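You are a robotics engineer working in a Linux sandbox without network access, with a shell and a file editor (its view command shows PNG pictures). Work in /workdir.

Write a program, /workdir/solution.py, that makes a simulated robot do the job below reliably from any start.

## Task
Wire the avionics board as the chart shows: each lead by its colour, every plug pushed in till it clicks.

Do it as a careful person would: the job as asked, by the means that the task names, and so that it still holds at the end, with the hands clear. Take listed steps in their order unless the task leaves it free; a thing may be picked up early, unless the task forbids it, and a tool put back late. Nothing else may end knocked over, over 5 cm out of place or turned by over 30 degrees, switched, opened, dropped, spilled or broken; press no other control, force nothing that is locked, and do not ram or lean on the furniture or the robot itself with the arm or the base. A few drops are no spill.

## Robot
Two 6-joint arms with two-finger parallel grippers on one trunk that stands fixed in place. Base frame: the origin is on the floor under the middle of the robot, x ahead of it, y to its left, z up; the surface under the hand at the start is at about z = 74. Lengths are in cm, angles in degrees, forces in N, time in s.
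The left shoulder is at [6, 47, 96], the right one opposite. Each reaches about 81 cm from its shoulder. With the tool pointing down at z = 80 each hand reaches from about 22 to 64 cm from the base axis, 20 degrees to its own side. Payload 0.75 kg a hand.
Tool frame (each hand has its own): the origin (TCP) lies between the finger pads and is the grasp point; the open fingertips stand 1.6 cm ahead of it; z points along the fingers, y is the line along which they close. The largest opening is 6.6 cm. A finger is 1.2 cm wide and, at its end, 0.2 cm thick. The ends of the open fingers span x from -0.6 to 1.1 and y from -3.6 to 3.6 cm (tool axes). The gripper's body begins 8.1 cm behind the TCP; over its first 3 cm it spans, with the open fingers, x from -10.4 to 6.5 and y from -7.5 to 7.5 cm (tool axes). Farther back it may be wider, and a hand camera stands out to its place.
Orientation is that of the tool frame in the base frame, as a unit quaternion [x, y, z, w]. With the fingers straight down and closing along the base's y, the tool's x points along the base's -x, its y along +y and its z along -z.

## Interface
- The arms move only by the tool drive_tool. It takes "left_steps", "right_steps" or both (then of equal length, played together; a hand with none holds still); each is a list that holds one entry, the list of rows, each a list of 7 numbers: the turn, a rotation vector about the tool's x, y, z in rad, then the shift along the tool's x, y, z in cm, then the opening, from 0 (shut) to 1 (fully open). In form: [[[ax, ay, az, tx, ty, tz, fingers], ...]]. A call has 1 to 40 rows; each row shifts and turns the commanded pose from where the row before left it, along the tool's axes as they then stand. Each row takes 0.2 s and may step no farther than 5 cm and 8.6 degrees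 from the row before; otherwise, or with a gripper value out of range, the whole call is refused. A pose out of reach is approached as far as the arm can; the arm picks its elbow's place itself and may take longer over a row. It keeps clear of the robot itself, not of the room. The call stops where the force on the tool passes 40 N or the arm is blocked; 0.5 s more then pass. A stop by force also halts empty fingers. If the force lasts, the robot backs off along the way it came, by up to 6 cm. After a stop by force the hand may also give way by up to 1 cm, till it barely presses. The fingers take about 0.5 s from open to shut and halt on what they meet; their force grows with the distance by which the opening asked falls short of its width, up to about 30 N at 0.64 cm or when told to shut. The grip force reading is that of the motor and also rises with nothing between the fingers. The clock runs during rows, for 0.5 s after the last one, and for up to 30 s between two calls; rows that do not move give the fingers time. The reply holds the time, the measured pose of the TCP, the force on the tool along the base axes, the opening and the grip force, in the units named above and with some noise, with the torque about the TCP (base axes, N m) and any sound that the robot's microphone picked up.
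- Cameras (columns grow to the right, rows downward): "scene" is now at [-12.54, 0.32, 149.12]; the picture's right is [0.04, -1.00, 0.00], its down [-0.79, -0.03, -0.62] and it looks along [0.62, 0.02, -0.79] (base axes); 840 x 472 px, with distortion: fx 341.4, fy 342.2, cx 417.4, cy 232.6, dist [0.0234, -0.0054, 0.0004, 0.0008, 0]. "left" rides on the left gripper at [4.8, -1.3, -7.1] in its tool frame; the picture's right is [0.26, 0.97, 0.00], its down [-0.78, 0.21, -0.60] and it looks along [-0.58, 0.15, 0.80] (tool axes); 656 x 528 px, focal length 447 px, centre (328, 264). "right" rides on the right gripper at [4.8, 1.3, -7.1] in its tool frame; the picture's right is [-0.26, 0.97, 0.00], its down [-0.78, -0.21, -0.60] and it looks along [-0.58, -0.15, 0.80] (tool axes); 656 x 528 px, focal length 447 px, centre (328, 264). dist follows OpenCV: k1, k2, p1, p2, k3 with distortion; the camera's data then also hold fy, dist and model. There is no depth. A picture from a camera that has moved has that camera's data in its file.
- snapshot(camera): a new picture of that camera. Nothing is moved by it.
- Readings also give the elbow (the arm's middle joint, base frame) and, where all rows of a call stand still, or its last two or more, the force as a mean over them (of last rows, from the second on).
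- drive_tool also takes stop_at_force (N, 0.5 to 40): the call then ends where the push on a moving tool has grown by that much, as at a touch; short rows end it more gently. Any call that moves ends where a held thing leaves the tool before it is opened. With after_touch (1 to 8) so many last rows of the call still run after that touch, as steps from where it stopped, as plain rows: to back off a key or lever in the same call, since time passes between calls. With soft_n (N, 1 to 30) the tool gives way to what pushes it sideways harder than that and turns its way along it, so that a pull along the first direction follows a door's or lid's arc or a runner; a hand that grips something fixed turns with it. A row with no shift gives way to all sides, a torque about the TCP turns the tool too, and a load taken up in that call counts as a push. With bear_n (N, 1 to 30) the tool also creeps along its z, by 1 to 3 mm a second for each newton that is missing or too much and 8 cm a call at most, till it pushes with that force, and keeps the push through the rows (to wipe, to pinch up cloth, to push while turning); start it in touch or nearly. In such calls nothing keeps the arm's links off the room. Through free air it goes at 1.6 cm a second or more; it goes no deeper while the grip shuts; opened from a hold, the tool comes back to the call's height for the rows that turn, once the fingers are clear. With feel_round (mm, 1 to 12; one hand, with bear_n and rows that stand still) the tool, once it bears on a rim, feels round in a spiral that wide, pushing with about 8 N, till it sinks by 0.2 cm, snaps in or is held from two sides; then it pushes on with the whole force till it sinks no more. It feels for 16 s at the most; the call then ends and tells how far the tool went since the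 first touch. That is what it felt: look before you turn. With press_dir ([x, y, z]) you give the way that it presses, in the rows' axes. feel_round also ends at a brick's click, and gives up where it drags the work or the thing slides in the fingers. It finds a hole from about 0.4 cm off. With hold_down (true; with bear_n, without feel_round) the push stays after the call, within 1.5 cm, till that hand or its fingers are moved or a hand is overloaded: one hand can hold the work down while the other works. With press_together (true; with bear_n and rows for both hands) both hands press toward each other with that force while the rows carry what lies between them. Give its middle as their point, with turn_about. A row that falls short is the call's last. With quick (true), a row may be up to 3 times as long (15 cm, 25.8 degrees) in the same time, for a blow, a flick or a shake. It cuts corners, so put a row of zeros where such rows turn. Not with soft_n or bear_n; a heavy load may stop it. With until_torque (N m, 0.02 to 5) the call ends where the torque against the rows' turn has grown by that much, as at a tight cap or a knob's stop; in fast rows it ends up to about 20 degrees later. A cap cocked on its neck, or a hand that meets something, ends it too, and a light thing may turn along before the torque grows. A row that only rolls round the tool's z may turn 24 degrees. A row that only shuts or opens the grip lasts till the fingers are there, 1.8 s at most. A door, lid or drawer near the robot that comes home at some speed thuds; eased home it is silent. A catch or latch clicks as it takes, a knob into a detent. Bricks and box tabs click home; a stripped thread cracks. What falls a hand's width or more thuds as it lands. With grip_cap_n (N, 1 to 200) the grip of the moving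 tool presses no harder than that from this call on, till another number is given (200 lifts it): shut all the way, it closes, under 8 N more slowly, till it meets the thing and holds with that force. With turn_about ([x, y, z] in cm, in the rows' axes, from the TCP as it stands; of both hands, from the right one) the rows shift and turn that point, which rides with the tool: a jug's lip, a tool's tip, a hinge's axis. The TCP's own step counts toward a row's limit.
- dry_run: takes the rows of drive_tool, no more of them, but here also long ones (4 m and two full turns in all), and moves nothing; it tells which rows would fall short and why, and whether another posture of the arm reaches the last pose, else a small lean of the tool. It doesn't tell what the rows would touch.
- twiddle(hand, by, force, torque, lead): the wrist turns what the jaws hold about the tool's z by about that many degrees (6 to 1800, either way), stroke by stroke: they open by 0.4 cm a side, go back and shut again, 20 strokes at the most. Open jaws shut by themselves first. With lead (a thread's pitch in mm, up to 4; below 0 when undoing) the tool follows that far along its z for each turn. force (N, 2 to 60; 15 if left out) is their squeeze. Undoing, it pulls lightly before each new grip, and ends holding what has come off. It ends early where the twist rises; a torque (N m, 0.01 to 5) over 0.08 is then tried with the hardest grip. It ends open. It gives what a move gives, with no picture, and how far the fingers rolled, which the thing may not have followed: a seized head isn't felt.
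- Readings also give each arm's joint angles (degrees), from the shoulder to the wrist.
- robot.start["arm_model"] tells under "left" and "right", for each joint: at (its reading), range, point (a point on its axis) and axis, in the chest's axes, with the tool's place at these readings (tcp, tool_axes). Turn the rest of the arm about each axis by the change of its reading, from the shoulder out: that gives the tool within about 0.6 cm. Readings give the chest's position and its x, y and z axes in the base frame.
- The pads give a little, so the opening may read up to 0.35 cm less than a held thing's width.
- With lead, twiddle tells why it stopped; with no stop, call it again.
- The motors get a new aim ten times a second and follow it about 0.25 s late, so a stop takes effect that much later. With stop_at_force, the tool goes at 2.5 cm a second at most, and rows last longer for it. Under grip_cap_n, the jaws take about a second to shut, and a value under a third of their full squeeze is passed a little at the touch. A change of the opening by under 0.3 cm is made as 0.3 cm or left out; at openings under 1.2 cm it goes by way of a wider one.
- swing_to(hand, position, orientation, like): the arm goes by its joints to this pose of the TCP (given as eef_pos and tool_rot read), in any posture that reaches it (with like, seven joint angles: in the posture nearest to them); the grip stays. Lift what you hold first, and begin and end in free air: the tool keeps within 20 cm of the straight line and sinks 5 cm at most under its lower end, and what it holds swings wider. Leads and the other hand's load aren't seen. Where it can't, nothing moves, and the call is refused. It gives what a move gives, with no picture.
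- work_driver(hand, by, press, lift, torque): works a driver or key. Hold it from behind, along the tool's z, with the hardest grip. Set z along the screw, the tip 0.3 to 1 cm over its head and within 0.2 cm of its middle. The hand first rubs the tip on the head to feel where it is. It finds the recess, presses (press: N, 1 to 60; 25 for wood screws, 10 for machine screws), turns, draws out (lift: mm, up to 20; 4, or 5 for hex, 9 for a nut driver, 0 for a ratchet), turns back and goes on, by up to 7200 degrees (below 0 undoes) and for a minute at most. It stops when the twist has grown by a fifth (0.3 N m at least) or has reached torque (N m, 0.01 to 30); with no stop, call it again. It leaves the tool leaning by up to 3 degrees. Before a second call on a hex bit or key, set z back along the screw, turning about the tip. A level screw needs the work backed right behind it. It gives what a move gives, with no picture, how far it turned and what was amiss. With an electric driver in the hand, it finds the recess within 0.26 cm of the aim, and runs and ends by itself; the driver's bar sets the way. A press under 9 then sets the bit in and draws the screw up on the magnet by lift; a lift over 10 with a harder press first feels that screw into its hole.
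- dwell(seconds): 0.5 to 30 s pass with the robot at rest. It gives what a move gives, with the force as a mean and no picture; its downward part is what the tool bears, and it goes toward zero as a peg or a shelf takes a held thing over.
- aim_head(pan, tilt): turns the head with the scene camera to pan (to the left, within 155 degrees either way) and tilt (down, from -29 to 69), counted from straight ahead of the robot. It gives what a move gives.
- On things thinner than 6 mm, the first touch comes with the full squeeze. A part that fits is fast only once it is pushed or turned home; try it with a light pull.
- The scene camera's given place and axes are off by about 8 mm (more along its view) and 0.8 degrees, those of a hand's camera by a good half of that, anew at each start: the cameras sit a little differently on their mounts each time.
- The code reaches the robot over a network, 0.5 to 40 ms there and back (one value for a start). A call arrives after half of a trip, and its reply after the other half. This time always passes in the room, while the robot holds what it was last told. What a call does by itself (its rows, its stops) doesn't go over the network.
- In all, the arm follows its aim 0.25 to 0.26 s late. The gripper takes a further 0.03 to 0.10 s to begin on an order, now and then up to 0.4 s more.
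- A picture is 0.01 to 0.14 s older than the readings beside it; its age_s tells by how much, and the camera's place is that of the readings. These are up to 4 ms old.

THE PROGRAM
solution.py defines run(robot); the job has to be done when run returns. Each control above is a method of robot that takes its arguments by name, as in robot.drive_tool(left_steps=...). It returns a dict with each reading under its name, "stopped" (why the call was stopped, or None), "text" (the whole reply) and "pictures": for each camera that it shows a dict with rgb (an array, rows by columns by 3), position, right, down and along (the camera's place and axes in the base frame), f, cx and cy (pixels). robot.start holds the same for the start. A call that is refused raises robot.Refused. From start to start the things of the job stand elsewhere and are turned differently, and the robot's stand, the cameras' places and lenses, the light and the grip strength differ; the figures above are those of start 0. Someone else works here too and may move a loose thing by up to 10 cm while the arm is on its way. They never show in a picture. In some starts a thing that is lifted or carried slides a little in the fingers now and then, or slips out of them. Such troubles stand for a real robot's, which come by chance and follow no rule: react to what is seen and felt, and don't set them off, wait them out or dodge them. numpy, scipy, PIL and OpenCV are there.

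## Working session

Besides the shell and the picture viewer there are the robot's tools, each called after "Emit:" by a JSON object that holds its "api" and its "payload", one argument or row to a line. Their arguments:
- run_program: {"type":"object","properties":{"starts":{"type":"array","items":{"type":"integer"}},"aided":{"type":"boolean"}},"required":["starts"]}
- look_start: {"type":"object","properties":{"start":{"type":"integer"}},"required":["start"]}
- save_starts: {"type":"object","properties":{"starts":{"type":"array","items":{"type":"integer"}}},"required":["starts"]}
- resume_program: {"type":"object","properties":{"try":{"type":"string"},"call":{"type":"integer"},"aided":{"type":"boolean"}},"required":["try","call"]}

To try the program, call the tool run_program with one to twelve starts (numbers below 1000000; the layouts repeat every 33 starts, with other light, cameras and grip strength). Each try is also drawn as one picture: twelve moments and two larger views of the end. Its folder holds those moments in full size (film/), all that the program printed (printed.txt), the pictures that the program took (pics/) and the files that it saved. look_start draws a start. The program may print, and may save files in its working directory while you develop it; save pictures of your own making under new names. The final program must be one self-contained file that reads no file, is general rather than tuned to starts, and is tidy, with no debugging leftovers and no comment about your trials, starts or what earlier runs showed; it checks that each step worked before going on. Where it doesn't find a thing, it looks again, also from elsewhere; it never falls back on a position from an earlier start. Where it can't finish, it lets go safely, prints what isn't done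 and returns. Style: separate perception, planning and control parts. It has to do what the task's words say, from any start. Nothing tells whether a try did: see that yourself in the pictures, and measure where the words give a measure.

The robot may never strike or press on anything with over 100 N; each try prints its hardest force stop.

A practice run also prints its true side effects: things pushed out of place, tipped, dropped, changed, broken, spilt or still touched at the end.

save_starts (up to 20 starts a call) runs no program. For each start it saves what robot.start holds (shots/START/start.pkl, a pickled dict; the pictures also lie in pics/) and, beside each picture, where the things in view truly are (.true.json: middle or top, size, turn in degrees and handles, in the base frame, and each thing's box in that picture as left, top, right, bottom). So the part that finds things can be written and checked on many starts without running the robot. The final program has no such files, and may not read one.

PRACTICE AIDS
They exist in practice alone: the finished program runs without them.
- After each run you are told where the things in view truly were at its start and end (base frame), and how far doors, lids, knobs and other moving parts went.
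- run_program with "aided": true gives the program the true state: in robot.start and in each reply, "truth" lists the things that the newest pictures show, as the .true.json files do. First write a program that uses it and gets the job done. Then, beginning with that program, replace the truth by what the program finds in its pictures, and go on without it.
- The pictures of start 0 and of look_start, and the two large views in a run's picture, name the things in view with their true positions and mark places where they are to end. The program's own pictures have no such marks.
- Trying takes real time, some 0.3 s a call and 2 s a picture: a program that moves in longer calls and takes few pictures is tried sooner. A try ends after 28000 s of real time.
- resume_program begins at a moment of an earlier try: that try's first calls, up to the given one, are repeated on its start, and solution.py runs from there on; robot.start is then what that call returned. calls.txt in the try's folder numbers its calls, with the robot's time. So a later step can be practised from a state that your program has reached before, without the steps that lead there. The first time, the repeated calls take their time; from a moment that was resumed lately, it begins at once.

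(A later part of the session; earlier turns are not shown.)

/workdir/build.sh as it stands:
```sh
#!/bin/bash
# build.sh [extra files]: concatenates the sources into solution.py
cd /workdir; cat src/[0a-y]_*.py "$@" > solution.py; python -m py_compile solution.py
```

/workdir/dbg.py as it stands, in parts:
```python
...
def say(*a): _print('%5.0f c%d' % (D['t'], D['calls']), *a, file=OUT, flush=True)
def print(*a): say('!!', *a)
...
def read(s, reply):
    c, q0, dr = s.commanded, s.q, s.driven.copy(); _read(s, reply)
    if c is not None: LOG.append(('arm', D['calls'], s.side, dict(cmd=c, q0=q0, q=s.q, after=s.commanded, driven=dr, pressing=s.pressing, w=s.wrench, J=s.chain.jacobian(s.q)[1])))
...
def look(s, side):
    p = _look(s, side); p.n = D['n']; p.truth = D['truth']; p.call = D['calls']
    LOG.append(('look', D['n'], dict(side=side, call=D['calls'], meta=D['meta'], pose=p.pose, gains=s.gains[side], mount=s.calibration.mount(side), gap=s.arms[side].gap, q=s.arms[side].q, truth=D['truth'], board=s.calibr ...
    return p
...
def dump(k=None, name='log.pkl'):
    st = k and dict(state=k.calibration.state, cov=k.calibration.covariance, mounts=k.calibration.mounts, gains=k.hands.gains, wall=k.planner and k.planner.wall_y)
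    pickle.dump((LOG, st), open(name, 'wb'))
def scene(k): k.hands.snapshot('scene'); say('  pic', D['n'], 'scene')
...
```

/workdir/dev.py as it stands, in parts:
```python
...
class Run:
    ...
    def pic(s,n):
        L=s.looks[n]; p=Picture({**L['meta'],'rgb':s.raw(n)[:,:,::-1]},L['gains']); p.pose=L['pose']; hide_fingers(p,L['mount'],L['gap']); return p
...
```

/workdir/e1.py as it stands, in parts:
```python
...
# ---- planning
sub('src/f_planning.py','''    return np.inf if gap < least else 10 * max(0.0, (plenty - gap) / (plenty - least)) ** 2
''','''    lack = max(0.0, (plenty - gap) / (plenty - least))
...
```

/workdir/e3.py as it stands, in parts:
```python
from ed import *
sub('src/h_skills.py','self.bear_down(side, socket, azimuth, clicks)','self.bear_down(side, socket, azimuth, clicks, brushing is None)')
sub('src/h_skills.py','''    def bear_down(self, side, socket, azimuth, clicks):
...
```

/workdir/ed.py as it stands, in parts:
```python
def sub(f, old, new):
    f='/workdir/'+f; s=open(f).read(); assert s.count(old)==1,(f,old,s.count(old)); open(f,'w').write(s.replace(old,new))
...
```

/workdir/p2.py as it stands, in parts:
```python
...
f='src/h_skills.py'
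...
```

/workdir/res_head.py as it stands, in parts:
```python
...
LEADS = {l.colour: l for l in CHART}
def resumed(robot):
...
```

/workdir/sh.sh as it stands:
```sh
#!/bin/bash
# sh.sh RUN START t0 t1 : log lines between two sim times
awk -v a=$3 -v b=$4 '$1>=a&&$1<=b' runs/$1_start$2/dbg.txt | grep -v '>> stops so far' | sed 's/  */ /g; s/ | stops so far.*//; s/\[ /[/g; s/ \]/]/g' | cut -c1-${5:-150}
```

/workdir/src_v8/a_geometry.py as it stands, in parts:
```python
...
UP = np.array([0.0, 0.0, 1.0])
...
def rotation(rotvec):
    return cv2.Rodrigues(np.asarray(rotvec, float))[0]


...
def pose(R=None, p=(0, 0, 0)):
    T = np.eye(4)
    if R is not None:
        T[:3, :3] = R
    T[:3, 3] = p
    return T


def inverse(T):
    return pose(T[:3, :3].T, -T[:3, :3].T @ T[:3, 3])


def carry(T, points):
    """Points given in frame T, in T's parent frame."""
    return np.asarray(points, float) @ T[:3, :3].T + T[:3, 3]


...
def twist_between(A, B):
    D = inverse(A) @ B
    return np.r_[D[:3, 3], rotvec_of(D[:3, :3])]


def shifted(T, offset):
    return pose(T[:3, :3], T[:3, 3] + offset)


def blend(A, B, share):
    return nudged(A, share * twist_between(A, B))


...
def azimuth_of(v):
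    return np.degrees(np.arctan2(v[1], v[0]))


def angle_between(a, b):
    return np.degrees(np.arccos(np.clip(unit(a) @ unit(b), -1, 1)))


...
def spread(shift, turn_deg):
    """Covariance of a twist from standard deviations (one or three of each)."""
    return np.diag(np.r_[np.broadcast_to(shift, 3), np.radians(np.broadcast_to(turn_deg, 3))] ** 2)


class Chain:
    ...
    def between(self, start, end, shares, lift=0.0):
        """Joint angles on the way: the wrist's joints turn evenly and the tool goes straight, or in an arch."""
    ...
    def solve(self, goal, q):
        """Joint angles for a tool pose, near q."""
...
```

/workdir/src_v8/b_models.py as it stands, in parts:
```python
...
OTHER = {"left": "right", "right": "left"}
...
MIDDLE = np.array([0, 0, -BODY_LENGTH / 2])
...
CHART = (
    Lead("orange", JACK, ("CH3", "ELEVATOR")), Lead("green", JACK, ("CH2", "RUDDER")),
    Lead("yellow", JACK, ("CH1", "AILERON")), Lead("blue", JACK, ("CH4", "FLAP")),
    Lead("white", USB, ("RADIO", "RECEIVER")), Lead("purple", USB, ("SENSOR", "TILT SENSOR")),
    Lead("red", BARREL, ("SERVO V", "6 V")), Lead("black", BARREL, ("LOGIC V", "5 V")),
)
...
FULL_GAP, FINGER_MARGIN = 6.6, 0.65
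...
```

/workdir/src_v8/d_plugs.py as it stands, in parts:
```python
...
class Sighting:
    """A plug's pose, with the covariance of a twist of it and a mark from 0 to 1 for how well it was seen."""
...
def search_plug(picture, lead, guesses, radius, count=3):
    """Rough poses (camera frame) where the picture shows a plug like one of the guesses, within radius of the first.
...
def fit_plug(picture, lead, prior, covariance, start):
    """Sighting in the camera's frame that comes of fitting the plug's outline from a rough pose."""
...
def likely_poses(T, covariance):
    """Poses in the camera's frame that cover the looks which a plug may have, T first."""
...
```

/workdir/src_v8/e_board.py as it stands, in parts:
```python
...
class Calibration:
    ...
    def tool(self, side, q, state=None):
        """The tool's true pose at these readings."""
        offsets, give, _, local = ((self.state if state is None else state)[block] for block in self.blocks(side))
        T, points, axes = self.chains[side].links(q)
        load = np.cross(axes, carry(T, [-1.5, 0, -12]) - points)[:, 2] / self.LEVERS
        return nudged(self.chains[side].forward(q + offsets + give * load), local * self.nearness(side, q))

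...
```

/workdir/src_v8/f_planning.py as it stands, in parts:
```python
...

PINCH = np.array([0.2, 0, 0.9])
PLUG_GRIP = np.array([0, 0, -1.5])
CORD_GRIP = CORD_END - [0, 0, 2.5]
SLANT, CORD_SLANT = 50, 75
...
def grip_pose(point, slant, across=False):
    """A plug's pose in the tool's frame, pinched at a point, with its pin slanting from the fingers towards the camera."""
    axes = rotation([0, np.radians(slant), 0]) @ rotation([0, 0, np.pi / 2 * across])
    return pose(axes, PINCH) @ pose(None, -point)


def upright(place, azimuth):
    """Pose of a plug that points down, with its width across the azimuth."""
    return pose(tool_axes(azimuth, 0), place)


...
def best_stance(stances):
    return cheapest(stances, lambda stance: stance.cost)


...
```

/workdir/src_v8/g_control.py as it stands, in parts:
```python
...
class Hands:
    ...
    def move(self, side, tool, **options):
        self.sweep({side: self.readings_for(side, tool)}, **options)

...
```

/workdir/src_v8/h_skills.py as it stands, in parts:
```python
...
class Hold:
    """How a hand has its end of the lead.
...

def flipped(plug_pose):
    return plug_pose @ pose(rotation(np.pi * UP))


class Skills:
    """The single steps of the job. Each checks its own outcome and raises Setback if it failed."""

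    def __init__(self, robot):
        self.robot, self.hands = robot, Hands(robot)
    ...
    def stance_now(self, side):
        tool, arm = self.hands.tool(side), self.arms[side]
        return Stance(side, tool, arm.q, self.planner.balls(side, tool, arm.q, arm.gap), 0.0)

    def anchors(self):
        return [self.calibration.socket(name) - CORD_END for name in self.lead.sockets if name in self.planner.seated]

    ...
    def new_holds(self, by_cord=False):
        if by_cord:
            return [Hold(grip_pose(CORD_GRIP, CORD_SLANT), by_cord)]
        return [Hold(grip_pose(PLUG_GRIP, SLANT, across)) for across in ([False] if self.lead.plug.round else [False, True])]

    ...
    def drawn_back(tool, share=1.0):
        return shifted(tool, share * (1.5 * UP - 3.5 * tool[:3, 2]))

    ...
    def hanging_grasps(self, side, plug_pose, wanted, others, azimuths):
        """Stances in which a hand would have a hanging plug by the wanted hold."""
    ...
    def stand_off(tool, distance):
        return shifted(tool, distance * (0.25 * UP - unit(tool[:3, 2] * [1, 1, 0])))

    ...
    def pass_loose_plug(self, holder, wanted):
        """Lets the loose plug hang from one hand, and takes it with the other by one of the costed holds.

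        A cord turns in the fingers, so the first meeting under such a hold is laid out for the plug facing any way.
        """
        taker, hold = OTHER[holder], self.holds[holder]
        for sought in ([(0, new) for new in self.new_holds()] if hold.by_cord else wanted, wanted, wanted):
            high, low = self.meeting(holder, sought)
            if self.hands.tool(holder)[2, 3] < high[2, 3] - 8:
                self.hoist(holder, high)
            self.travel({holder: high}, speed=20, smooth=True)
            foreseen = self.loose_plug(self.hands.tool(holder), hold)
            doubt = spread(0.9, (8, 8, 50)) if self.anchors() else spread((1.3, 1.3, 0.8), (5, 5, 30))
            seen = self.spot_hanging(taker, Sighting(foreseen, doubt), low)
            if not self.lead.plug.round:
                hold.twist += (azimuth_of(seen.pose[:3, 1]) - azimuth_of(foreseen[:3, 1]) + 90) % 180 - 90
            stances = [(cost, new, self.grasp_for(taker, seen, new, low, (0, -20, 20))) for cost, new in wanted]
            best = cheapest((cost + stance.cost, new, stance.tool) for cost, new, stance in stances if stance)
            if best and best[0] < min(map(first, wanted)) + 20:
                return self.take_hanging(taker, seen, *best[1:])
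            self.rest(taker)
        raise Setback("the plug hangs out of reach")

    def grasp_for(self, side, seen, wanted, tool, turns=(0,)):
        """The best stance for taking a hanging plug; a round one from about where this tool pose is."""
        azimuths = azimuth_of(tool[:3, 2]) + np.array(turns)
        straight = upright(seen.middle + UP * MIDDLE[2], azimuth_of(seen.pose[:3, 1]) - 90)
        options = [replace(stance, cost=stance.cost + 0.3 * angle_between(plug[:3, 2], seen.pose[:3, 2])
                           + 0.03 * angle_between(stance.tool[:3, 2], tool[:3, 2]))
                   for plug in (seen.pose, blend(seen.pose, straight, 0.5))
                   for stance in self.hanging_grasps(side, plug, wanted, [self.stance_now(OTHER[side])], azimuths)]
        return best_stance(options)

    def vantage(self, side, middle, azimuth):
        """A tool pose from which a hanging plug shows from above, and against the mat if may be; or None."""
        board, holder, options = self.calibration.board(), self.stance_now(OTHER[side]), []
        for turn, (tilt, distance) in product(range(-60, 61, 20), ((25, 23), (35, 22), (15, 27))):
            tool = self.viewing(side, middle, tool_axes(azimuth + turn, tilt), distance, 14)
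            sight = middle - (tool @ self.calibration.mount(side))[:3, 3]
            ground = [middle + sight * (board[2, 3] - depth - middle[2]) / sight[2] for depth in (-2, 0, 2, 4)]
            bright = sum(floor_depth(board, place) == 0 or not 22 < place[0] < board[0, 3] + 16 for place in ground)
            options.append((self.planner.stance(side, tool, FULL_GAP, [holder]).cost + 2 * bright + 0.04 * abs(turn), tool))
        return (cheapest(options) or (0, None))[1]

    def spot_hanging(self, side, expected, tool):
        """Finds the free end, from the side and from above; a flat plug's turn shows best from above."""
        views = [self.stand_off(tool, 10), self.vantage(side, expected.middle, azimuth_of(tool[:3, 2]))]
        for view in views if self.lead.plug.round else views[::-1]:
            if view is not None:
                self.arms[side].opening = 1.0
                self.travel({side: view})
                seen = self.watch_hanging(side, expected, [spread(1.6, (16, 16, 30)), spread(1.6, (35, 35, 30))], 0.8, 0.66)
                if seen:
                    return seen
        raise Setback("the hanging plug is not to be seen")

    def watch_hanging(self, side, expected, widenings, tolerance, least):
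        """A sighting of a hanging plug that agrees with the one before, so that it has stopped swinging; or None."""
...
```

```bash
cd /workdir && cat src/d_plugs.py
```

```text
# =============================================================================
# Perception: plugs
# =============================================================================

def likeness(rgb, colour):
    """How like a lead's colour each pixel is, 0 to 1."""
    red, green, blue = rgb[..., 0], rgb[..., 1], rgb[..., 2]
    value = np.maximum(np.maximum(red, green), blue)
    chroma = value - np.minimum(np.minimum(red, green), blue)
    saturation = chroma / (value + 6)
    if colour == "white":
        return ramp(saturation, 0.26, 0.16) * np.interp(value, (38, 62, 130), (0, 0.65, 1))
    if colour == "black":
        return ramp(value, 85, 55) * ramp(chroma, 20, 11)
    hue, tolerance, least = HUES[colour]
    turn = np.degrees(np.arctan2((green - blue) * 0.866, red - (green + blue) / 2)) - hue
    return ramp(np.abs((turn + 180) % 360 - 180), 1.4 * tolerance, 0.7 * tolerance) * ramp(saturation, least - 0.08, least + 0.04)


def is_mat(rgb):
    return (rgb[..., 1] > 1.18 * rgb[..., 0]) & (rgb[..., 1] > rgb[..., 2])


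@dataclass
class Sighting:
    """A plug's pose, with the covariance of a twist of it and a mark from 0 to 1 for how well it was seen."""
    pose: np.ndarray
    covariance: np.ndarray
    mark: float = 0.0

    @property
    def middle(self):
        return carry(self.pose, MIDDLE)


class EdgeMaps:
    """For each of 16 directions, where a shrunk picture has the edge of something in a lead's colour."""
    PAD = 64

    def __init__(self, picture, colour, scale):
        self.scale = scale
        rgb = cv2.resize(picture.rgb, None, fx=scale, fy=scale, interpolation=cv2.INTER_AREA)
        hidden = cv2.resize(picture.hidden, rgb.shape[1::-1], interpolation=cv2.INTER_NEAREST) > 0
        like = likeness(rgb, colour).astype(np.float32)
        self.size = np.array(like.shape[::-1])
        smooth = ramp(cv2.morphologyEx(rgb, cv2.MORPH_GRADIENT, None).max(2), 50, 20)
        self.inside = self.padded(like * (smooth if colour == "white" else 1), hidden, 0.6)
        steps = [np.abs(self.behind(rgb, k) - self.behind(rgb, k + 8)).sum(2) for k in range(8)]
        edges = [self.behind(like, k) * ramp(steps[k % 8] - steps[(k + 4) % 8], 12, 45) for k in range(16)]
        self.edges = [self.padded(cv2.dilate(edge, None), hidden, 0.35) for edge in edges]

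    @staticmethod
    def behind(image, direction):
        """What lies just behind each pixel, going in one of the directions."""
        move = np.c_[np.eye(2), 1.5 * heading(22.5 * direction)[:2]]
        return cv2.warpAffine(image, move, image.shape[1::-1], borderMode=cv2.BORDER_REPLICATE)

    def padded(self, image, hidden, neutral):
        return np.pad(np.where(hidden, neutral, image).astype(np.float32), self.PAD, constant_values=neutral)

    def scores(self, picture, plug, T, low, high):
        """How well a plug that looks as at T fits with its middle at each pixel from low to high, 0 to 255."""
        middle = picture.pixels(carry(T, MIDDLE))
        points, normals, part = outline(picture, plug.parts, T, 60)
        points, normals = points[part < 2], normals[part < 2]
        directions = np.rint(np.arctan2(normals[:, 1], normals[:, 0]) * 8 / np.pi).astype(int) % 16
        core = [MIDDLE + 0.6 * (point - MIDDLE) for point in points[::3]]

        def mean(images, places):
            total = np.zeros((high - low)[::-1], np.float32)
            for image, pixel in zip(images, picture.pixels(carry(T, places))):
                x, y = low + self.PAD + np.clip(np.rint((pixel - middle) * self.scale).astype(int), -self.PAD, self.PAD)
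                total += image[y:y + total.shape[0], x:x + total.shape[1]]
            return total / len(places)

        return np.uint8(255 * mean([self.edges[k] for k in directions], points) * mean([self.inside] * len(core), core))


def search_plug(picture, lead, guesses, radius, count=3):
    """Rough poses (camera frame) where the picture shows a plug like one of the guesses, within radius of the first.

    For each of the best places it gives the few most likely turns.
    """
    middle = carry(guesses[0], MIDDLE)
    if middle[2] < 4:
        return []
    density = picture.focal / middle[2]
    maps = EdgeMaps(picture, lead.colour, min(1.0, 13 / density))
    centre, reach = picture.pixels(middle) * maps.scale, radius * density * maps.scale
    low, high = (np.clip(centre + d, 0, maps.size).astype(int) for d in (-reach, reach + 1))
    if (high <= low).any():
        return []
    scores = np.array([maps.scores(picture, lead.plug, T, low, high) for T in guesses])
    turns, span, found = np.array([T[:3, :3].ravel() for T in guesses]), int(0.7 * density * maps.scale), []
    best = scores.max(0)
    for _ in range(count):
        if best.max() < 50:
            break
        place = np.array(np.unravel_index(best.argmax(), best.shape))
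        (top, left), (bottom, right) = np.maximum(place - span, 0), place + span + 1
        near, least = scores[:, top:bottom, left:right].copy(), 0.7 * best.max()
        for _ in range(3):
            if near.max() < least:
                break
            k, y, x = np.unravel_index(near.argmax(), near.shape)
            was, pixel = carry(guesses[k], MIDDLE), (low + [left + x, top + y] + 0.5) / maps.scale - 0.5
            found.append(shifted(guesses[k], np.r_[(pixel - picture.centre) / picture.focal, 1] * was[2] - was))
            near[turns @ turns[k] > 1 + 2 * np.cos(0.4)] = 0
        cv2.circle(best, (int(place[1]), int(place[0])), 2 * span, 0, -1)
    return found


def cord_evidence(picture, lead, T):
    """How clearly a cord of the lead's colour leaves a plug at T in the camera's frame, 0 to 1."""
    end, middle = carry(T, [CORD_END, MIDDLE])
    density, origin = picture.focal / end[2], picture.pixels(end) @ [1, 1j]
    ways = np.exp(1j * (np.angle(origin - picture.pixels(middle) @ [1, 1j]) + np.radians(np.arange(-60, 61, 6))))
    spots = [origin + density * ways[:, None] * (np.linspace(0.3, 1.8, 8) + 1j * aside) for aside in (0, 0.42, -0.42)]
    grids = [np.stack([spot.real, spot.imag], -1) for spot in spots]
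    cord, *sides = (sample(picture.rgb, grid) for grid in grids)
    contrast = np.min([np.linalg.norm(cord - side, axis=2) for side in sides], 0)
    evidence = np.sqrt(likeness(cord, lead.colour)) * ramp(contrast, 6, 20)
    return np.where(picture.shows(grids[0]), evidence, 0.5).mean(1).max()


def fit_plug(picture, lead, prior, covariance, start):
    """Sighting in the camera's frame that comes of fitting the plug's outline from a rough pose."""
    def belongs(inner, outer, part):
        metal = 0.5 * ramp(np.ptp(inner, axis=-1) / (inner.max(-1) + 6), 0.4, 0.25)
        like_in, like_out = likeness(inner, lead.colour), likeness(outer, lead.colour)
        return np.where(part == 2, metal, np.maximum(ramp(like_in - like_out, 0.1, 0.6), 0.55 * like_in))

    density = picture.focal / carry(start, MIDDLE)[2]
    reaches = [max(3, round(density * size)) for size in (0.25, 0.15, 0.08)]
    T, covariance, support = fit_outline(picture, lead.plug.parts, prior, covariance, belongs, reaches, start,
                                         depth=int(np.clip(0.15 * density, 2, 7)))
    core = picture.pixels(carry(T, MIDDLE + 0.6 * (lead.plug.parts[0] - MIDDLE)))
    core = core[picture.shows(core)]
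    filled = likeness(lookup(picture.rgb, core), lead.colour).mean() if len(core) > 3 else 0.0
    mark = np.r_[support, cord_evidence(picture, lead, T)] @ [0.5, 0.22, 0.08, 0.2] * ramp(filled, 0.2, 0.7)
    return Sighting(T, covariance, float(mark))


def turned_about_middle(T, rotvec):
    return T @ pose(None, MIDDLE) @ pose(rotation(rotvec)) @ pose(None, -MIDDLE)


def likely_poses(T, covariance):
    """Poses in the camera's frame that cover the looks which a plug may have, T first."""
    def steps(variance, step, most):
        count = min(most, int(2.2 * np.sqrt(variance) / step + 0.5))
        return step * np.array(sorted(range(-count, count + 1), key=abs))

    middle = carry(T, MIDDLE)
    sight = T[:3, :3].T @ unit(middle)
    level, crosswise, turning = unit(sight * [1, 1, 0]), unit(np.cross(sight, UP)), covariance[3:, 3:]
    return [shifted(nudged(turned_about_middle(T, level * turn + crosswise * lean), np.r_[0, 0, 0, UP * roll]), middle * np.expm1(far))
            for far in steps(sight @ covariance[:3, :3] @ sight / (middle @ middle), 0.12, 1)
            for turn in steps(level @ turning @ level, 0.17, 8)
            for lean in steps(crosswise @ turning @ crosswise, 0.45, 3)
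            for roll in steps(turning[2, 2], 0.5, 3)]


def find_plug(picture, lead, expected, widenings=(), least=0.45):
    """The best sighting of a plug near where it is expected, or None. The search is widened till the plug shows clearly."""
    prior, best = inverse(picture.pose) @ expected.pose, (least, None)
    for stage, widening in enumerate((0, *widenings)):
        covariance = expected.covariance + widening
        radius = 0.5 + 3 * np.sqrt(np.diag(covariance)[:3].max())
        free = np.r_[1, 1, 1, 1, 1, not lead.plug.round]
        starts = search_plug(picture, lead, likely_poses(prior, covariance * np.outer(free, free)), radius)
        for start in starts if stage else [*starts, prior]:
            seen = fit_plug(picture, lead, prior, covariance, start)
            miss = twist_between(prior, seen.pose)
            best = max(best, (seen.mark - 0.008 * miss @ np.linalg.solve(covariance, miss) - 0.05 * stage, seen), key=first)
        if best[0] > 0.82:
            break
    return best[1] and Sighting(picture.pose @ best[1].pose, best[1].covariance, best[1].mark)


def lying_pose(middle, direction, on_edge):
    """Pose of a plug that lies level, flat or on its narrow side."""
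    direction = unit(direction * [1, 1, 0])
    return pose(frame_along(direction, UP if on_edge else np.cross(direction, UP)), middle) @ pose(None, -MIDDLE)


def lies_on_edge(plug, T):
    return not plug.round and abs(T[2, 1]) > 0.7


def resting_place(picture, pixel, height, board):
    """Where a point is that shows at a pixel and lies at a height over a module, the plate or the table."""
    for depth in (0, PLATE_DEPTH, SOCKET_HEIGHT):
        place = picture.on_level(pixel, board[2, 3] - depth + height)
        if floor_depth(board, place) <= depth:
            return place


def on_mat_or_board(picture, place, board):
    around = place + ring(3, -0.5)
    pixels = picture.project(around)
    fitting = is_mat(lookup(picture.rgb, pixels)) | [floor_depth(board, point) < SOCKET_HEIGHT for point in around]
    return 2 * np.sum(fitting & picture.shows(pixels)) > picture.shows(pixels).sum()


def lying_plugs(picture, lead, board):
    """All sightings of a lead's plugs that lie about, best first."""
    plug, to_camera = lead.plug, inverse(picture.pose)
    centre = picture.on_level(picture.centre, board[2, 3] - PLATE_DEPTH)
    guesses = [to_camera @ lying_pose(centre, heading(a), on_edge) for on_edge in {False, not plug.round} for a in range(0, 360, 10)]
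    fits, found = [], []
    for T in search_plug(picture, lead, guesses, 60, 8):
        rough = picture.pose @ T
        on_edge = lies_on_edge(plug, rough)
        middle = resting_place(picture, picture.pixels(carry(T, MIDDLE)), (plug.width if on_edge else plug.thickness) / 2, board)
        T = to_camera @ lying_pose(middle, rough[:3, 2], on_edge)
        seen = fit_plug(picture, lead, T, lying_doubt(on_edge, 0.4, 1, 10, 4), T)
        fits.append(Sighting(picture.pose @ seen.pose, seen.covariance, seen.mark - 0.04 * on_edge))
    for seen in sorted(fits, key=lambda sighting: -sighting.mark):
        if seen.mark > 0.68 and all(np.linalg.norm(seen.middle - other.middle) > 3 for other in found):
            found.append(seen)
    return [seen for seen in found if on_mat_or_board(picture, seen.middle, board)]


def lying_doubt(on_edge, height, place, turn_deg, lean_deg):
    if on_edge:
        return spread((place, height, place), (lean_deg, turn_deg, lean_deg))
    return spread((height, place, place), (turn_deg, lean_deg, lean_deg))


def clutter(picture, lead, sighting, shift=0.0, margin=FINGER_MARGIN):
    """The area that another lead covers where fingers come down a margin off a lying plug's sides, shift nearer its pin."""
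    along = unit(sighting.pose[:3, 2] * [1, 1, 0])
    offsets = np.arange(0.35, margin + 0.46, 0.1) + lead.plug.width / 2
    points = [sighting.middle - 0.4 * UP + a * along + b * np.cross(along, UP)
              for a in shift + np.arange(-0.6, 0.61, 0.1) for b in np.r_[offsets, -offsets]]
    pixels = picture.project(points)
    colours, shown = lookup(picture.rgb, pixels), picture.shows(pixels)
    return max(0.01 * np.sum((likeness(colours, other.colour) > 0.5) & shown) for other in CHART if other is not lead)


def clear_grip(picture, lead, sighting):
    """The shift, the margin and the rise that keep the fingers off other leads: one whose cord is spun rolls away."""
    if clutter(picture, lead, sighting) < 0.1:
        return 0.0, FINGER_MARGIN, 0.0
    options = product((0.0, 0.35, -0.6), (FINGER_MARGIN, 0.35), (0.25,))
    return min(options, key=lambda option: clutter(picture, lead, sighting, *option[:2]))


def follow_cord(picture, lead, sighting):
    """How far a lying lead shows unbroken from this plug on, and the lead that lies over it there, if any."""
    own = ((likeness(picture.rgb, lead.colour) > 0.3) & (picture.hidden == 0)).astype(np.uint8)
    middle = picture.project(sighting.middle)
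    cv2.line(own, *(tuple(map(int, pixel)) for pixel in (middle, picture.project(carry(sighting.pose, CORD_END)))), 1, 3)
    labels = cv2.connectedComponents(own)[1]
    pixels = np.argwhere(labels == lookup(labels, middle))[:, ::-1]
    distances = np.linalg.norm(picture.on_level(pixels, sighting.middle[2]) - sighting.middle, axis=1)
    around = pixels[distances.argmax()] + np.array(list(product(range(-5, 6), repeat=2)))
    if distances.max() > CORD_LENGTH + 2 or not picture.shows(around).all():
        return CORD_LENGTH, None
    shares = [(np.mean(likeness(lookup(picture.rgb, around), other.colour) > 0.4), other) for other in CHART if other is not lead]
    return distances.max(), max([(0.12, None)] + shares, key=first)[1]
```

```bash
cd /workdir && cat t52.py; python t52.py 4 025:52:96,97,98,101,102,103 025:53:100,101; ./sh.sh 025 35 505 625 120 | grep -v "settled\|press\|sockets\|hold "
```

```text
from dev import *
ims=[]
for a in sys.argv[2:]:
    run,st,ns=a.split(':'); R=Run(f'{run}_start{st}')
    for n in ns.split(','):
        im=R.show(int(n)); cv2.putText(im,f'{run} s{st}',(80,25),0,.8,(0,0,255),2); ims.append(im)
c=int(sys.argv[1]); grid(ims,c,min(1,1500/656/c))
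 508 c342 pic 81 mark 0.89 at [31.12 11.21 80.15] moved [0.01 0. -0.01] tilt 1 roll -0
 519 c353 >> heard: snap
 532 c359 LAY_DOWN white
 532 c359 RESULT white True
 532 c360 pic 82 scene
 537 c364 pic 70 lying ([34.3, -25.4], 165, np.float64(1.0), 0.95) ([59.2, -36.5], -28, np.float64(0.91), 0.0)
 537 c364 pic 71 lying ([59.2, -36.7], -27, np.float64(0.89), 0.0)
 537 c364 TAKE_FROM_TABLE purple right
 548 c366 pic 85 mark 0.98 at [59.39 -36.48 74.24] moved [0.15 0.07 -0.22] tilt 90 roll -0
 549 c368 pic 86 mark 0.98 at [59.24 -36.51 74.18] moved [-0.15 -0.03 -0.06] tilt 90 roll -0
 552 c371 closed right 1.58 grip [-0.04 0. 1.28] slant 90 az 94 
 554 c373 pic 87 mark 0.93 at [59.18 -36.64 79.78] moved [0.05 -0.01 -0.03] tilt 89 roll 0
 554 c373 PLAN purple
 554 c373 plan 28.4 left TILT SENSOR {'left': 'across', 'right': 'plug'}
 554 c373 PASS_LOOSE_PLUG purple right
 554 c373 !! purple lead: no free way for the right hand
 554 c373 RECOVER purple
 557 c374 PLAN purple
 557 c374 plan 31.9 left TILT SENSOR {'left': 'across', 'right': 'across'}
 557 c374 PASS_LOOSE_PLUG purple right
 579 c379 pic 88 mark 0.93 at [29.45 0.04 91.95] moved [-0.49 1.89 0.19] tilt 4 roll -14
 581 c381 pic 89 mark 0.95 at [29.41 0.23 91.8] moved [-0.53 2.07 0.03] tilt 4 roll -14
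 581 c381 TAKE_HANGING purple left across
 584 c384 pic 90 mark 0.86 at [29.55 0.62 91.77] moved [0.14 0.39 -0.03] tilt 7 roll -6
 586 c386 pic 91 mark 0.71 at [29.64 0.99 91.85] moved [0.08 0.37 0.08] tilt 13 roll -8
 586 c386 !! purple lead: the hanging plug is not where it can be taken
 586 c386 RECOVER purple
 594 c389 PLAN purple
 594 c389 plan 34.5 right SENSOR {'right': 'plug', 'left': 'across'}
 594 c389 PASS_LOOSE_PLUG purple right
 601 c392 pic 92 mark 0.97 at [30.2 0.06 92.53] moved [0.13 1.81 0.04] tilt 4 roll -2
 603 c394 pic 93 mark 0.97 at [30.19 0.15 92.37] moved [0.12 1.89 -0.12] tilt 4 roll -3
 603 c394 TAKE_HANGING purple left across
 607 c397 pic 94 mark 0.87 at [30.26 0.47 92.79] moved [0.06 0.33 0.43] tilt 4 roll 1
 609 c399 pic 95 mark 0.77 at [30.63 0.53 92.77] moved [0.37 0.06 -0.03] tilt 6 roll -6
 612 c401 closed left 0.88 grip [0.02 -0. 0.95] slant 50 az -8 across
 612 c402 pic 96 mark 0.85 at [31.5 0.39 92.97] moved [0.95 -0.08 0.21] tilt 7 roll -1
 612 c402 PLAN purple
 612 c402 plan 28.1 left TILT SENSOR {'left': 'across', 'right': 'plug'}
 612 c402 RELEASE_END purple right
 622 c406 PLAN purple
 622 c406 plan 2.8 right SENSOR {'right': 'plug', 'left': 'across'}
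 622 c406 PASS_LOOSE_PLUG purple left
```

View /workdir/v/m.png

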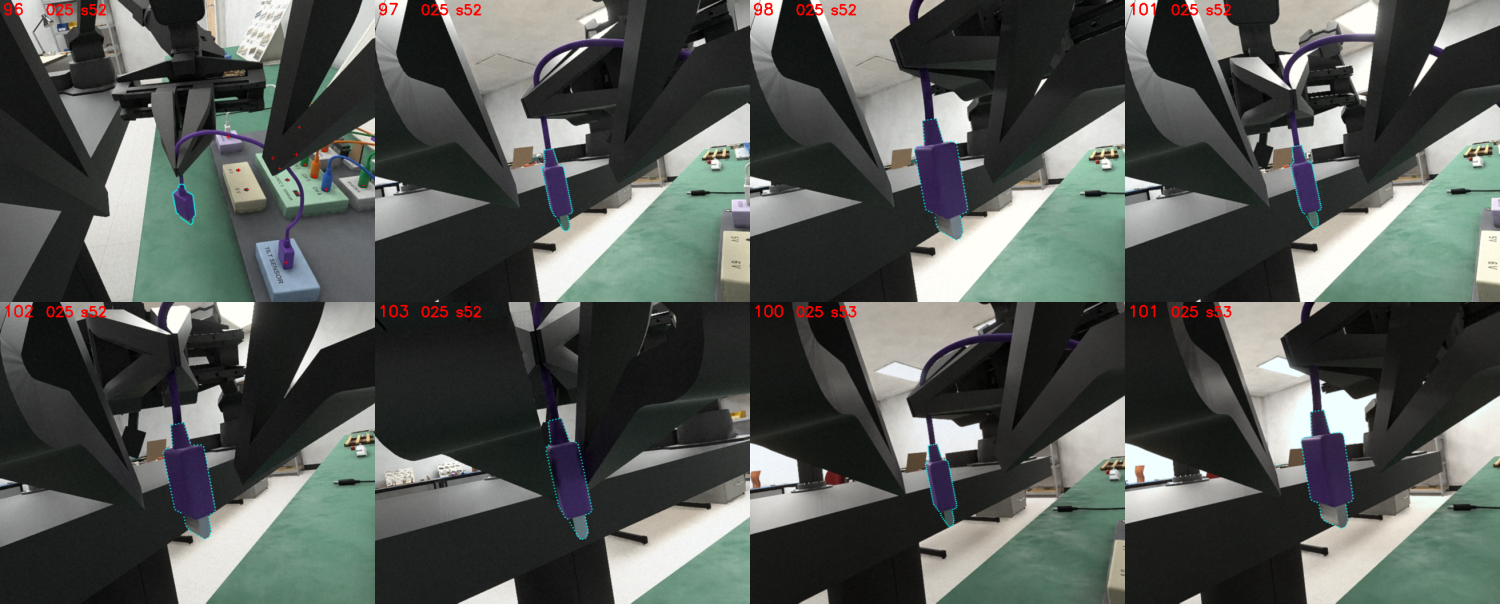

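```bash
cd /workdir && cat dev.py; cat mkres.py; cat r1.py; ls shots | wc -l
```

```text
import pickle,glob,json,sys,os,time
for f in sorted(glob.glob('/workdir/src/[0a-y]_*.py')): exec(compile(open(f).read(),f,'exec'))
np.set_printoptions(precision=2,suppress=True,linewidth=160)
def load(f): return pickle.load(open(f,'rb'))
def bgr(pic): return pic.rgb[:,:,::-1].clip(0,255).astype('u1').copy()
def draw_outline(im,pic,parts,T,col=(0,0,255),s=1):
    P,N,k=outline(pic,parts,T,120)
    for u in pic.pixels(carry(T,P)):
        if np.abs(u).max()<3000: cv2.circle(im,tuple(int(a) for a in (u+.5)*s*16-8),8,col,-1,cv2.LINE_AA,4)
def read_tool(r,h): return pose(Rotation.from_quat(r[h+'_tool_rot']).as_matrix(),r[h+'_eef_pos'])
def grid(ims,cols,scale=1,out='v/m.png'):
    ims=[cv2.resize(i,None,fx=scale,fy=scale,interpolation=cv2.INTER_AREA) for i in ims]
    H=max(i.shape[0] for i in ims);W=max(i.shape[1] for i in ims)
    ims=[np.pad(i,((0,H-i.shape[0]),(0,W-i.shape[1]),(0,0))) for i in ims]
    ims+=[ims[0]*0]*(-len(ims)%cols)
    cv2.imwrite(out,np.vstack([np.hstack(ims[i:i+cols]) for i in range(0,len(ims),cols)]))
class Run:
    def __init__(s,name):
        s.dir='runs/'+name; s.log,s.st=load(s.dir+'/log.pkl')
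        s.looks={e[1]:e[2] for e in s.log if e[0]=='look'}; s.finds=[e[1:5] for e in s.log if e[0]=='find']; s.find_args=[e[5] if len(e)>5 else () for e in s.log if e[0]=='find']
        s.files=[f for f in sorted(glob.glob(s.dir+'/pics/*.png'),key=lambda f:int(os.path.basename(f).split('_')[0])) if not os.path.basename(f).startswith('000')]
    def raw(s,n): return cv2.imread(s.files[n-1])
    def pic(s,n):
        L=s.looks[n]; p=Picture({**L['meta'],'rgb':s.raw(n)[:,:,::-1]},L['gains']); p.pose=L['pose']; hide_fingers(p,L['mount'],L['gap']); return p
    def show(s,n,mask=False):
        if n not in s.looks: im=s.raw(n); im=cv2.resize(im[60:324,256:584],None,fx=2,fy=2,interpolation=cv2.INTER_CUBIC)
        else:
            p=s.pic(n); im=bgr(p)
            if mask: im[cv2.morphologyEx(p.hidden,cv2.MORPH_GRADIENT,np.ones((2,2)))>0]=(0,255,255)
            for m,col,e,r in s.finds:
                if m==n:
                    plug=[l for l in CHART if l.colour==col][0].plug
                    draw_outline(im,p,plug.parts,inverse(p.pose)@(r[0] if r else e[0]),(255,255,0) if r else (255,0,255))
            P=carry(inverse(p.pose)@s.looks[n]['board'],[(*v,0) for v in SOCKETS.values()])
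            for u in p.pixels(P[P[:,2]>3]): cv2.drawMarker(im,tuple(int(a) for a in np.rint(u)),(0,0,255),cv2.MARKER_CROSS,7)
            im=im[::-1,::-1].copy()
        cv2.putText(im,str(n),(5,25),0,.9,(0,0,255),2); return im
def scatter(x,y,c=None,title='',W=250,H=300,ylim=None):
    im=np.full((H,W,3),255,'u1'); x0,x1=x.min(),x.max(); y0,y1=ylim or (y.min(),y.max())
    X=lambda v:int(10+(v-x0)/(x1-x0+1e-9)*(W-20)); Y=lambda v:int(H-10-(v-y0)/(y1-y0+1e-9)*(H-35))
    cv2.line(im,(X(0),0),(X(0),H),(180,)*3); cv2.line(im,(0,Y(0)),(W,Y(0)),(180,)*3)
    for i in range(len(x)): cv2.circle(im,(X(x[i]),Y(y[i])),1,(0,0,0) if c is None else (0,0,255) if c[i]>0 else (255,0,0),-1)
    cv2.putText(im,f'{title} x{x0:.1f}..{x1:.1f} y{y0:.1f}..{y1:.1f}',(2,14),0,.42,(0,90,0)); cv2.rectangle(im,(0,0),(W-1,H-1),(0,0,0)); return im
# mkres.py RUN_startN CALL seated_colours : writes res_head.py with resumed(robot) -> Job in the state of that call
from dev import *
import base64,zlib
name,call=sys.argv[1],int(sys.argv[2]); R=Run(name); n=int(name.split('start')[1])
d=load(f'shots/{n}/start.pkl') if os.path.exists(f'shots/{n}/start.pkl') else None
d={k:v for k,v in d.items() if k not in('truth',)}
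d['pictures']={c:{**p,'rgb':p['rgb'][:8,:8].copy()} for c,p in d['pictures'].items() if c!='scene'}
cmd={}
for e in R.log:
    if e[0]=='arm' and e[1]<=call: cmd[e[2]]=e[3]['after']
last=[e[3] for e in R.log if e[0]=='call' and e[1]<=call][-1]
data=dict(start=d,st=R.st,cmd=cmd,last=last,seated=sys.argv[3].split(',') if len(sys.argv)>3 else [])
open('res_head.py','w').write('''
import base64, zlib
DATA = pickle.loads(zlib.decompress(base64.b64decode(%r)))
LEADS = {l.colour: l for l in CHART}
def resumed(robot):
    spy = Spy(robot); spy.start = DATA['start']; k = Job(spy); st = DATA['st']
    k.calibration.state, k.calibration.covariance, k.calibration.mounts, k.hands.gains = st['state'], st['cov'], st['mounts'], st['gains']
    k.planner = Planner(k.calibration, st['wall'])
    for side, arm in k.arms.items():
        arm.commanded = None; arm.read(DATA['last']); arm.commanded = DATA['cmd'][side]
        arm.opening = 0.0 if arm.gap < 1.8 else min(1.0, arm.gap / FULL_GAP)
    for c in DATA['seated']:
        for name in ([c] if c in SOCKETS else LEADS[c].sockets):
            k.planner.seated[name] = next(l.plug for l in CHART if name in l.sockets)
    return k
''' % base64.b64encode(zlib.compress(pickle.dumps(data))).decode())
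def run(robot):
    k = resumed(robot); H = k.hands
    try:
        k.lead = LEADS['blue']; k.holds = {'right': Hold(shifted(grip_pose(PLUG_GRIP, 48), [-0.34, 0, 0.21])), 'left': k.new_holds(True)[0]}
        _settle = H.settle
        def settle(side, *a): _settle(side, *a); say('pic', H.look(side).n)
        H.settle = settle
        k.plug_in('right', 'CH4'); scene(k); say([t['centre'] for t in D['truth'] if t['name'] == 'blue plug'])
    except Exception: say(traceback.format_exc())
    finally: dump(k)
33
```

Emit:
{"api": "save_starts", "payload": {
  "starts": [35,37,39,51,52]
}}

```text
shots/35: start.pkl, pics/000_scene.true.json, pics/000_right.true.json, pics/000_left.true.json
shots/37: start.pkl, pics/000_scene.true.json, pics/000_right.true.json, pics/000_left.true.json
shots/39: start.pkl, pics/000_scene.true.json, pics/000_right.true.json, pics/000_left.true.json
shots/51: start.pkl, pics/000_scene.true.json, pics/000_right.true.json, pics/000_left.true.json
shots/52: start.pkl, pics/000_scene.true.json, pics/000_right.true.json, pics/000_left.true.json
```

```bash
cd /workdir && cat > t73.py <<'E'
from dev import *
R=Run('025_start39'); lead=[l for l in CHART if l.colour=='red'][0]
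F={f[0]:f for f in R.finds}
for n in (123,124,125,126,127,129,131,132,133,134,136,138,150,151):
    p=R.pic(n); e=Sighting(*F[n][2]); out=[]
    for W in ([spread(1.6,(16,16,30))],[spread(1.6,(35,35,30))],[spread(2.4,(35,35,30))],[spread(3,(30,30,30))]):
        t=time.time(); cov=e.covariance+W[0]; prior=inverse(p.pose)@e.pose; free=np.r_[1,1,1,1,1,0]
        G=likely_poses(prior,cov*np.outer(free,free))
        ss=[fit_plug(p,lead,prior,cov,s) for s in search_plug(p,lead,G,0.5+3*np.sqrt(np.diag(cov)[:3].max()))]
        if ss:
            s=max(ss,key=lambda s:s.mark); m=twist_between(prior,s.pose)
            out.append('%.2f m%.0f %s t%.0f (%d,%.1fs)'%(s.mark,m@np.linalg.solve(cov,m),(carry(p.pose@s.pose,MIDDLE)-e.middle).round(),angle_between((p.pose@s.pose)[:3,2],-UP),len(G),time.time()-t))
        else: out.append('-')
    print(n,' | '.join(out))
E
python t73.py
```

```text
123 0.60 m10 [0. 3. 2.] t39 (81,0.7s) | 0.72 m7 [-0.  3.  2.] t51 (357,2.1s) | 0.95 m6 [-0.  6.  2.] t45 (357,2.5s) | 0.95 m7 [-0.  6.  2.] t43 (315,2.4s)
124 0.42 m7 [0. 2. 2.] t35 (81,0.7s) | 0.70 m6 [-0.  2.  2.] t61 (357,1.6s) | 0.96 m8 [-0.  5.  2.] t45 (357,1.6s) | 1.00 m6 [-0.  6.  2.] t44 (315,1.8s)
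125 0.55 m13 [-1.  4.  4.] t35 (81,0.5s) | 0.78 m15 [-0.  4.  3.] t91 (357,1.7s) | 0.77 m11 [-0.  5.  2.] t88 (357,2.0s) | 0.69 m5 [-0.  5.  2.] t38 (315,2.0s)
126 0.50 m13 [-0.  3.  4.] t34 (81,0.6s) | 0.65 m15 [-0.  5.  3.] t90 (357,1.5s) | 0.61 m10 [-0.  5.  3.] t83 (357,2.1s) | 0.74 m5 [-0.  5.  3.] t40 (315,2.2s)
127 0.42 m6 [-2.  1.  3.] t23 (81,0.7s) | 0.64 m7 [-2.  3.  2.] t60 (357,2.0s) | 0.93 m7 [-2.  5.  2.] t52 (357,2.3s) | 0.97 m7 [-2.  6.  2.] t40 (315,2.6s)
129 0.52 m11 [-2.  3.  4.] t27 (81,0.8s) | 0.75 m14 [-2.  3.  3.] t85 (357,2.2s) | 0.88 m10 [-2.  4.  3.] t84 (357,2.4s) | 0.89 m10 [-2.  6.  2.] t80 (315,2.4s)
131 0.44 m6 [-3.  1.  2.] t16 (81,0.8s) | 0.73 m6 [-3.  1.  2.] t49 (357,2.2s) | 0.94 m6 [-4.  3.  2.] t44 (357,2.5s) | 0.98 m6 [-4.  4.  2.] t42 (315,2.0s)
132 0.46 m5 [-3.  0.  2.] t17 (81,0.7s) | 0.87 m8 [-4.  2.  2.] t56 (357,1.8s) | 0.90 m6 [-4.  4.  2.] t49 (357,2.4s) | 0.97 m6 [-4.  4.  2.] t41 (315,2.6s)
133 0.47 m5 [-3.  0.  2.] t17 (81,0.8s) | 0.79 m7 [-3.  2.  2.] t57 (357,2.2s) | 0.97 m7 [-4.  4.  2.] t43 (357,2.4s) | 0.97 m6 [-4.  4.  2.] t41 (315,2.6s)
134 0.52 m8 [-3.  1.  3.] t18 (81,0.8s) | 0.74 m10 [-3.  2.  3.] t44 (357,2.3s) | 0.71 m8 [-4.  4.  2.] t41 (357,2.5s) | 0.79 m6 [-4.  4.  2.] t42 (315,2.5s)
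136 0.39 m11 [2. 2. 2.] t42 (81,0.8s) | 0.51 m8 [1. 2. 2.] t68 (357,2.2s) | 0.65 m6 [1. 3. 2.] t68 (357,2.5s) | 0.75 m6 [1. 3. 2.] t64 (315,2.9s)
138 0.93 m17 [2. 5. 3.] t39 (81,0.9s) | 0.90 m14 [2. 5. 3.] t38 (357,2.5s) | 0.92 m13 [1. 7. 2.] t87 (357,2.9s) | 0.90 m6 [2. 5. 3.] t38 (315,3.0s)
150 0.32 m5 [-2.  1.  3.] t14 (81,0.9s) | 0.99 m10 [-3.  2.  3.] t44 (357,2.3s) | 0.98 m7 [-3.  3.  4.] t40 (357,2.9s) | 0.99 m6 [-3.  4.  4.] t35 (315,2.9s)
151 0.38 m5 [-2. -1.  3.] t15 (81,0.9s) | 0.99 m10 [-3.  2.  3.] t44 (357,2.2s) | 0.99 m7 [-3.  4.  3.] t35 (357,2.6s) | 0.99 m6 [-3.  4.  3.] t35 (315,2.8s)
```

```bash
cd /workdir && cat > t74.py <<'E'
import sys,io,contextlib
sys.argv=['x','orange,green,yellow,blue,red,black,white,purple','017','018','019','025']
with contextlib.redirect_stdout(io.StringIO()): exec(open('t71.py').read())
pin=dict(red=1.0,black=1.0,white=.9,purple=.9)
T=np.array([[r['grip'][0],r['grip'][2],max(s[2][2] for s in r['steps'][:r['click']+1]),-r['steps'][r['click']][1][2]-pin.get(r['col'],1.4),r['click'],r['sq']] for r in rows if r['click'] is not None and r['click']<len(r['steps'])])
for lo,hi in ((0,.7),(.7,.78),(.78,.9),(.9,1.1),(1.1,1.35),(1.35,2)):
    out=[]
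    for a,b in ((0,16),(16,20),(20,40)):
        t=T[(T[:,1]>=lo)&(T[:,1]<hi)&(T[:,2]>=a)&(T[:,2]<b)]
        out.append('n%3d %s'%(len(t),np.percentile(t[:,3],[50,90,100]).round(2) if len(t) else ''))
    print(lo,hi,' | '.join(out))
E
python t74.py
```

```text
0 0.7 n 15 [0.03 0.09 0.13] | n 17 [0.04 0.15 0.45] | n  5 [0.06 0.27 0.35]
0.7 0.78 n 57 [0.03 0.09 0.14] | n 27 [0.05 0.12 0.15] | n  7 [0.06 0.28 0.51]
0.78 0.9 n 81 [0.02 0.08 0.11] | n 75 [0.04 0.1  0.16] | n 16 [0.09 0.28 0.36]
0.9 1.1 n 51 [0.02 0.09 0.19] | n 31 [0.04 0.1  0.14] | n  5 [0.05 0.14 0.15]
1.1 1.35 n167 [0.02 0.08 0.18] | n 83 [0.03 0.09 0.14] | n 18 [0.07 0.19 0.45]
1.35 2 n 22 [0.02 0.1  0.13] | n 12 [0.06 0.1  0.13] | n  2 [0.02 0.05 0.06]
```

```bash
cd /workdir && python - <<'E'
from ed import *
f='src/h_skills.py'
sub(f,'''def flipped(plug_pose):
    return plug_pose @ pose(rotation(np.pi * UP))
''','''def flipped(plug_pose):
    return plug_pose @ pose(rotation(np.pi * UP))


def roll_between(plug_pose, other):
    """By how many degrees another hanging flat plug is turned, within a quarter turn either way."""
    return (azimuth_of(other[:3, 1]) - azimuth_of(plug_pose[:3, 1]) + 90) % 180 - 90
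''')
sub(f,"hold.twist += (azimuth_of(seen.pose[:3, 1]) - azimuth_of(foreseen[:3, 1]) + 90) % 180 - 90","hold.twist += roll_between(foreseen, seen.pose)")
sub(f,"return [Hold(grip_pose(PLUG_GRIP, SLANT, across)) for across in ([False] if self.lead.plug.round else [False, True])]",
 "return [Hold(shifted(grip_pose(PLUG_GRIP, SLANT, across), TIPWARD)) for across in ([False] if self.lead.plug.round else [False, True])]")
between(f,"    def grasp_for(self","    def vantage(self",'''    def grasp_for(self, side, seen, wanted, tool, turns=(0,)):
        """The best stance for taking a hanging plug from about this tool pose. The fingers right a plug that is a little askew."""
        azimuths, options = azimuth_of(tool[:3, 2]) + np.array(turns), []
        straight = upright(seen.middle + UP * MIDDLE[2], azimuth_of(seen.pose[:3, 1]) - 90)
        awaited = shifted(tool @ wanted.grip, seen.middle - carry(tool @ wanted.grip, MIDDLE))
        roll_weight = 0 if self.lead.plug.round or wanted.by_cord else 1.5 if wanted.across else 3
        for plug in (seen.pose, blend(seen.pose, straight, 0.5), awaited):
            askew = angle_between(plug[:3, 2], seen.pose[:3, 2]) + roll_weight * abs(roll_between(plug, seen.pose))
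            if askew < 38:
                options += [replace(stance, cost=stance.cost + 0.3 * askew + 0.03 * angle_between(stance.tool[:3, 2], tool[:3, 2]))
                            for stance in self.hanging_grasps(side, plug, wanted, [self.stance_now(OTHER[side])], azimuths)]
        return best_stance(options)

''')
sub(f,"seen = self.watch_hanging(side, expected, [spread(1.6, (16, 16, 30)), spread(1.6, (35, 35, 30))], 0.8, 0.66)",
 "seen = self.watch_hanging(side, expected, [spread(1.6, (16, 16, 30)), kinked], 0.8, 0.66)")
sub(f,"        views = [self.stand_off(tool, 10), self.vantage(side, expected.middle, azimuth_of(tool[:3, 2]))]\n",
 "        views = [self.stand_off(tool, 10), self.vantage(side, expected.middle, azimuth_of(tool[:3, 2]))]\n        kinked = spread(1.6 if self.anchors() else 3, (33, 33, 30))\n")
sub('src/f_planning.py',"PINCH = np.array([0.2, 0, 0.9])\n","PINCH = np.array([0.2, 0, 0.9])\nTIPWARD = np.array([0, 0, 0.15])\n")
E
grep -n "def between" -A8 ed.py; sed -n '/def grasp_for/,/def vantage/p' src/h_skills.py | tail -5; grep -n "def blend" -A6 src/a_geometry.py; grep -n "def gripper_balls" -A22 src/b_models.py
```

```text
3:def between(f, a, b, new):
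4-    f='/workdir/'+f; s=open(f).read(); i=s.index(a); j=s.index(b,i) if b else len(s); open(f,'w').write(s[:i]+new+s[j:])
                options += [replace(stance, cost=stance.cost + 0.3 * askew + 0.03 * angle_between(stance.tool[:3, 2], tool[:3, 2]))
                            for stance in self.hanging_grasps(side, plug, wanted, [self.stance_now(OTHER[side])], azimuths)]
        return best_stance(options)

    def vantage(self, side, middle, azimuth):
56:def blend(A, B, share):
57-    return nudged(A, share * twist_between(A, B))
58-
59-
60-def heading(azimuth_deg):
61-    a = np.radians(azimuth_deg)
62-    return np.array([np.cos(a), np.sin(a), 0.0])
101:def gripper_balls(side, gap):
102-    """The gripper as rows of centre (tool frame) and radius."""
103-    edges = ((1.55, -0.1, 0.63, 0.1, 0.17), (0.9, -0.25, 0.65, 0.3, 0.3), (0.1, -0.4, 0.65, 0.55, 0.45),
104-             (-0.9, -0.55, 0.65, 0.85, 0.65), (-2.1, -0.8, 0.7, 1.15, 0.85), (-3.6, -1.4, 1.3, 1.1, 1.0),
105-             (-5.2, -2.0, 2.0, 1.1, 1.1), (-6.7, -1.8, 1.4, 1.1, 1.1))
106-    fingers = [(x, sign * (gap / 2 + y), z, r) for z, *xs, y, r in edges for x in xs for sign in (1, -1)]
107-    rail = [(x, y, -8.6, 1.6) for x in (-1.5, 0.3) for y in np.linspace(-6.1, 6.1, 7)]
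108-    camera = [(5.4, -1.3 * OUTWARD[side], -8.0, 1.4), (3.2, -1.3 * OUTWARD[side], -8.8, 1.0)]
109-    housing = [(x, y, z, 1.7) for x, z in ((-10.1, -11.7), (-7.7, -12.6)) for y in (-0.9, 0.9)]
110-    wrist = [(-4.8, 0, -12.5, 2.0), (0, 0, -12, 3.2), (0, 0, -15.5, 3.2), (0, 0, -19.5, 3.4)]
111-    return np.array(fingers + rail + camera + housing + wrist)
```

```bash
cd /workdir && python mkres.py 025_start37 302 orange,green,black,yellow,CH4 && cat > r1.py <<'E'
def run(robot):
    k = resumed(robot); H = k.hands; s = 'left'
    def st(tag): say(tag, H.tool(s)[:3, 3], k.arms[s].wrench[:3], 'pic', H.look(s).n)
    try:
        k.lead = LEADS['blue']; k.holds = {'right': Hold(grip_pose(PLUG_GRIP, 50))}; k.arms[s].opening = 2.05 / FULL_GAP
        start = H.tool(s); tool = k.drawn_back(start)
        H.move(s, tool, speed=10); st('first')
        H.move(s, shifted(tool, 3 * UP - 4.5 * tool[:3, 2]), speed=12); st('second')
        H.move(s, tool, speed=12); st('down')
        for up in (4, 7, 9):
            H.move(s, shifted(tool, up * UP), speed=12); st('up')
            if np.linalg.norm(k.arms[s].wrench[:3]) > 12: break
        scene(k)
    except Exception: say(traceback.format_exc())
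    finally: dump(k)
E
./build.sh dbg.py res_head.py r1.py; grep -n "^30[0-4]\b" runs/025_start37/calls.txt | cut -c1-150
```

```text
300:300 453.4 s drive_tool
301:301 454.6 s drive_tool
302:302 455.6 s drive_tool
303:303 456.8 s drive_tool
304:304 458.0 s drive_tool
```

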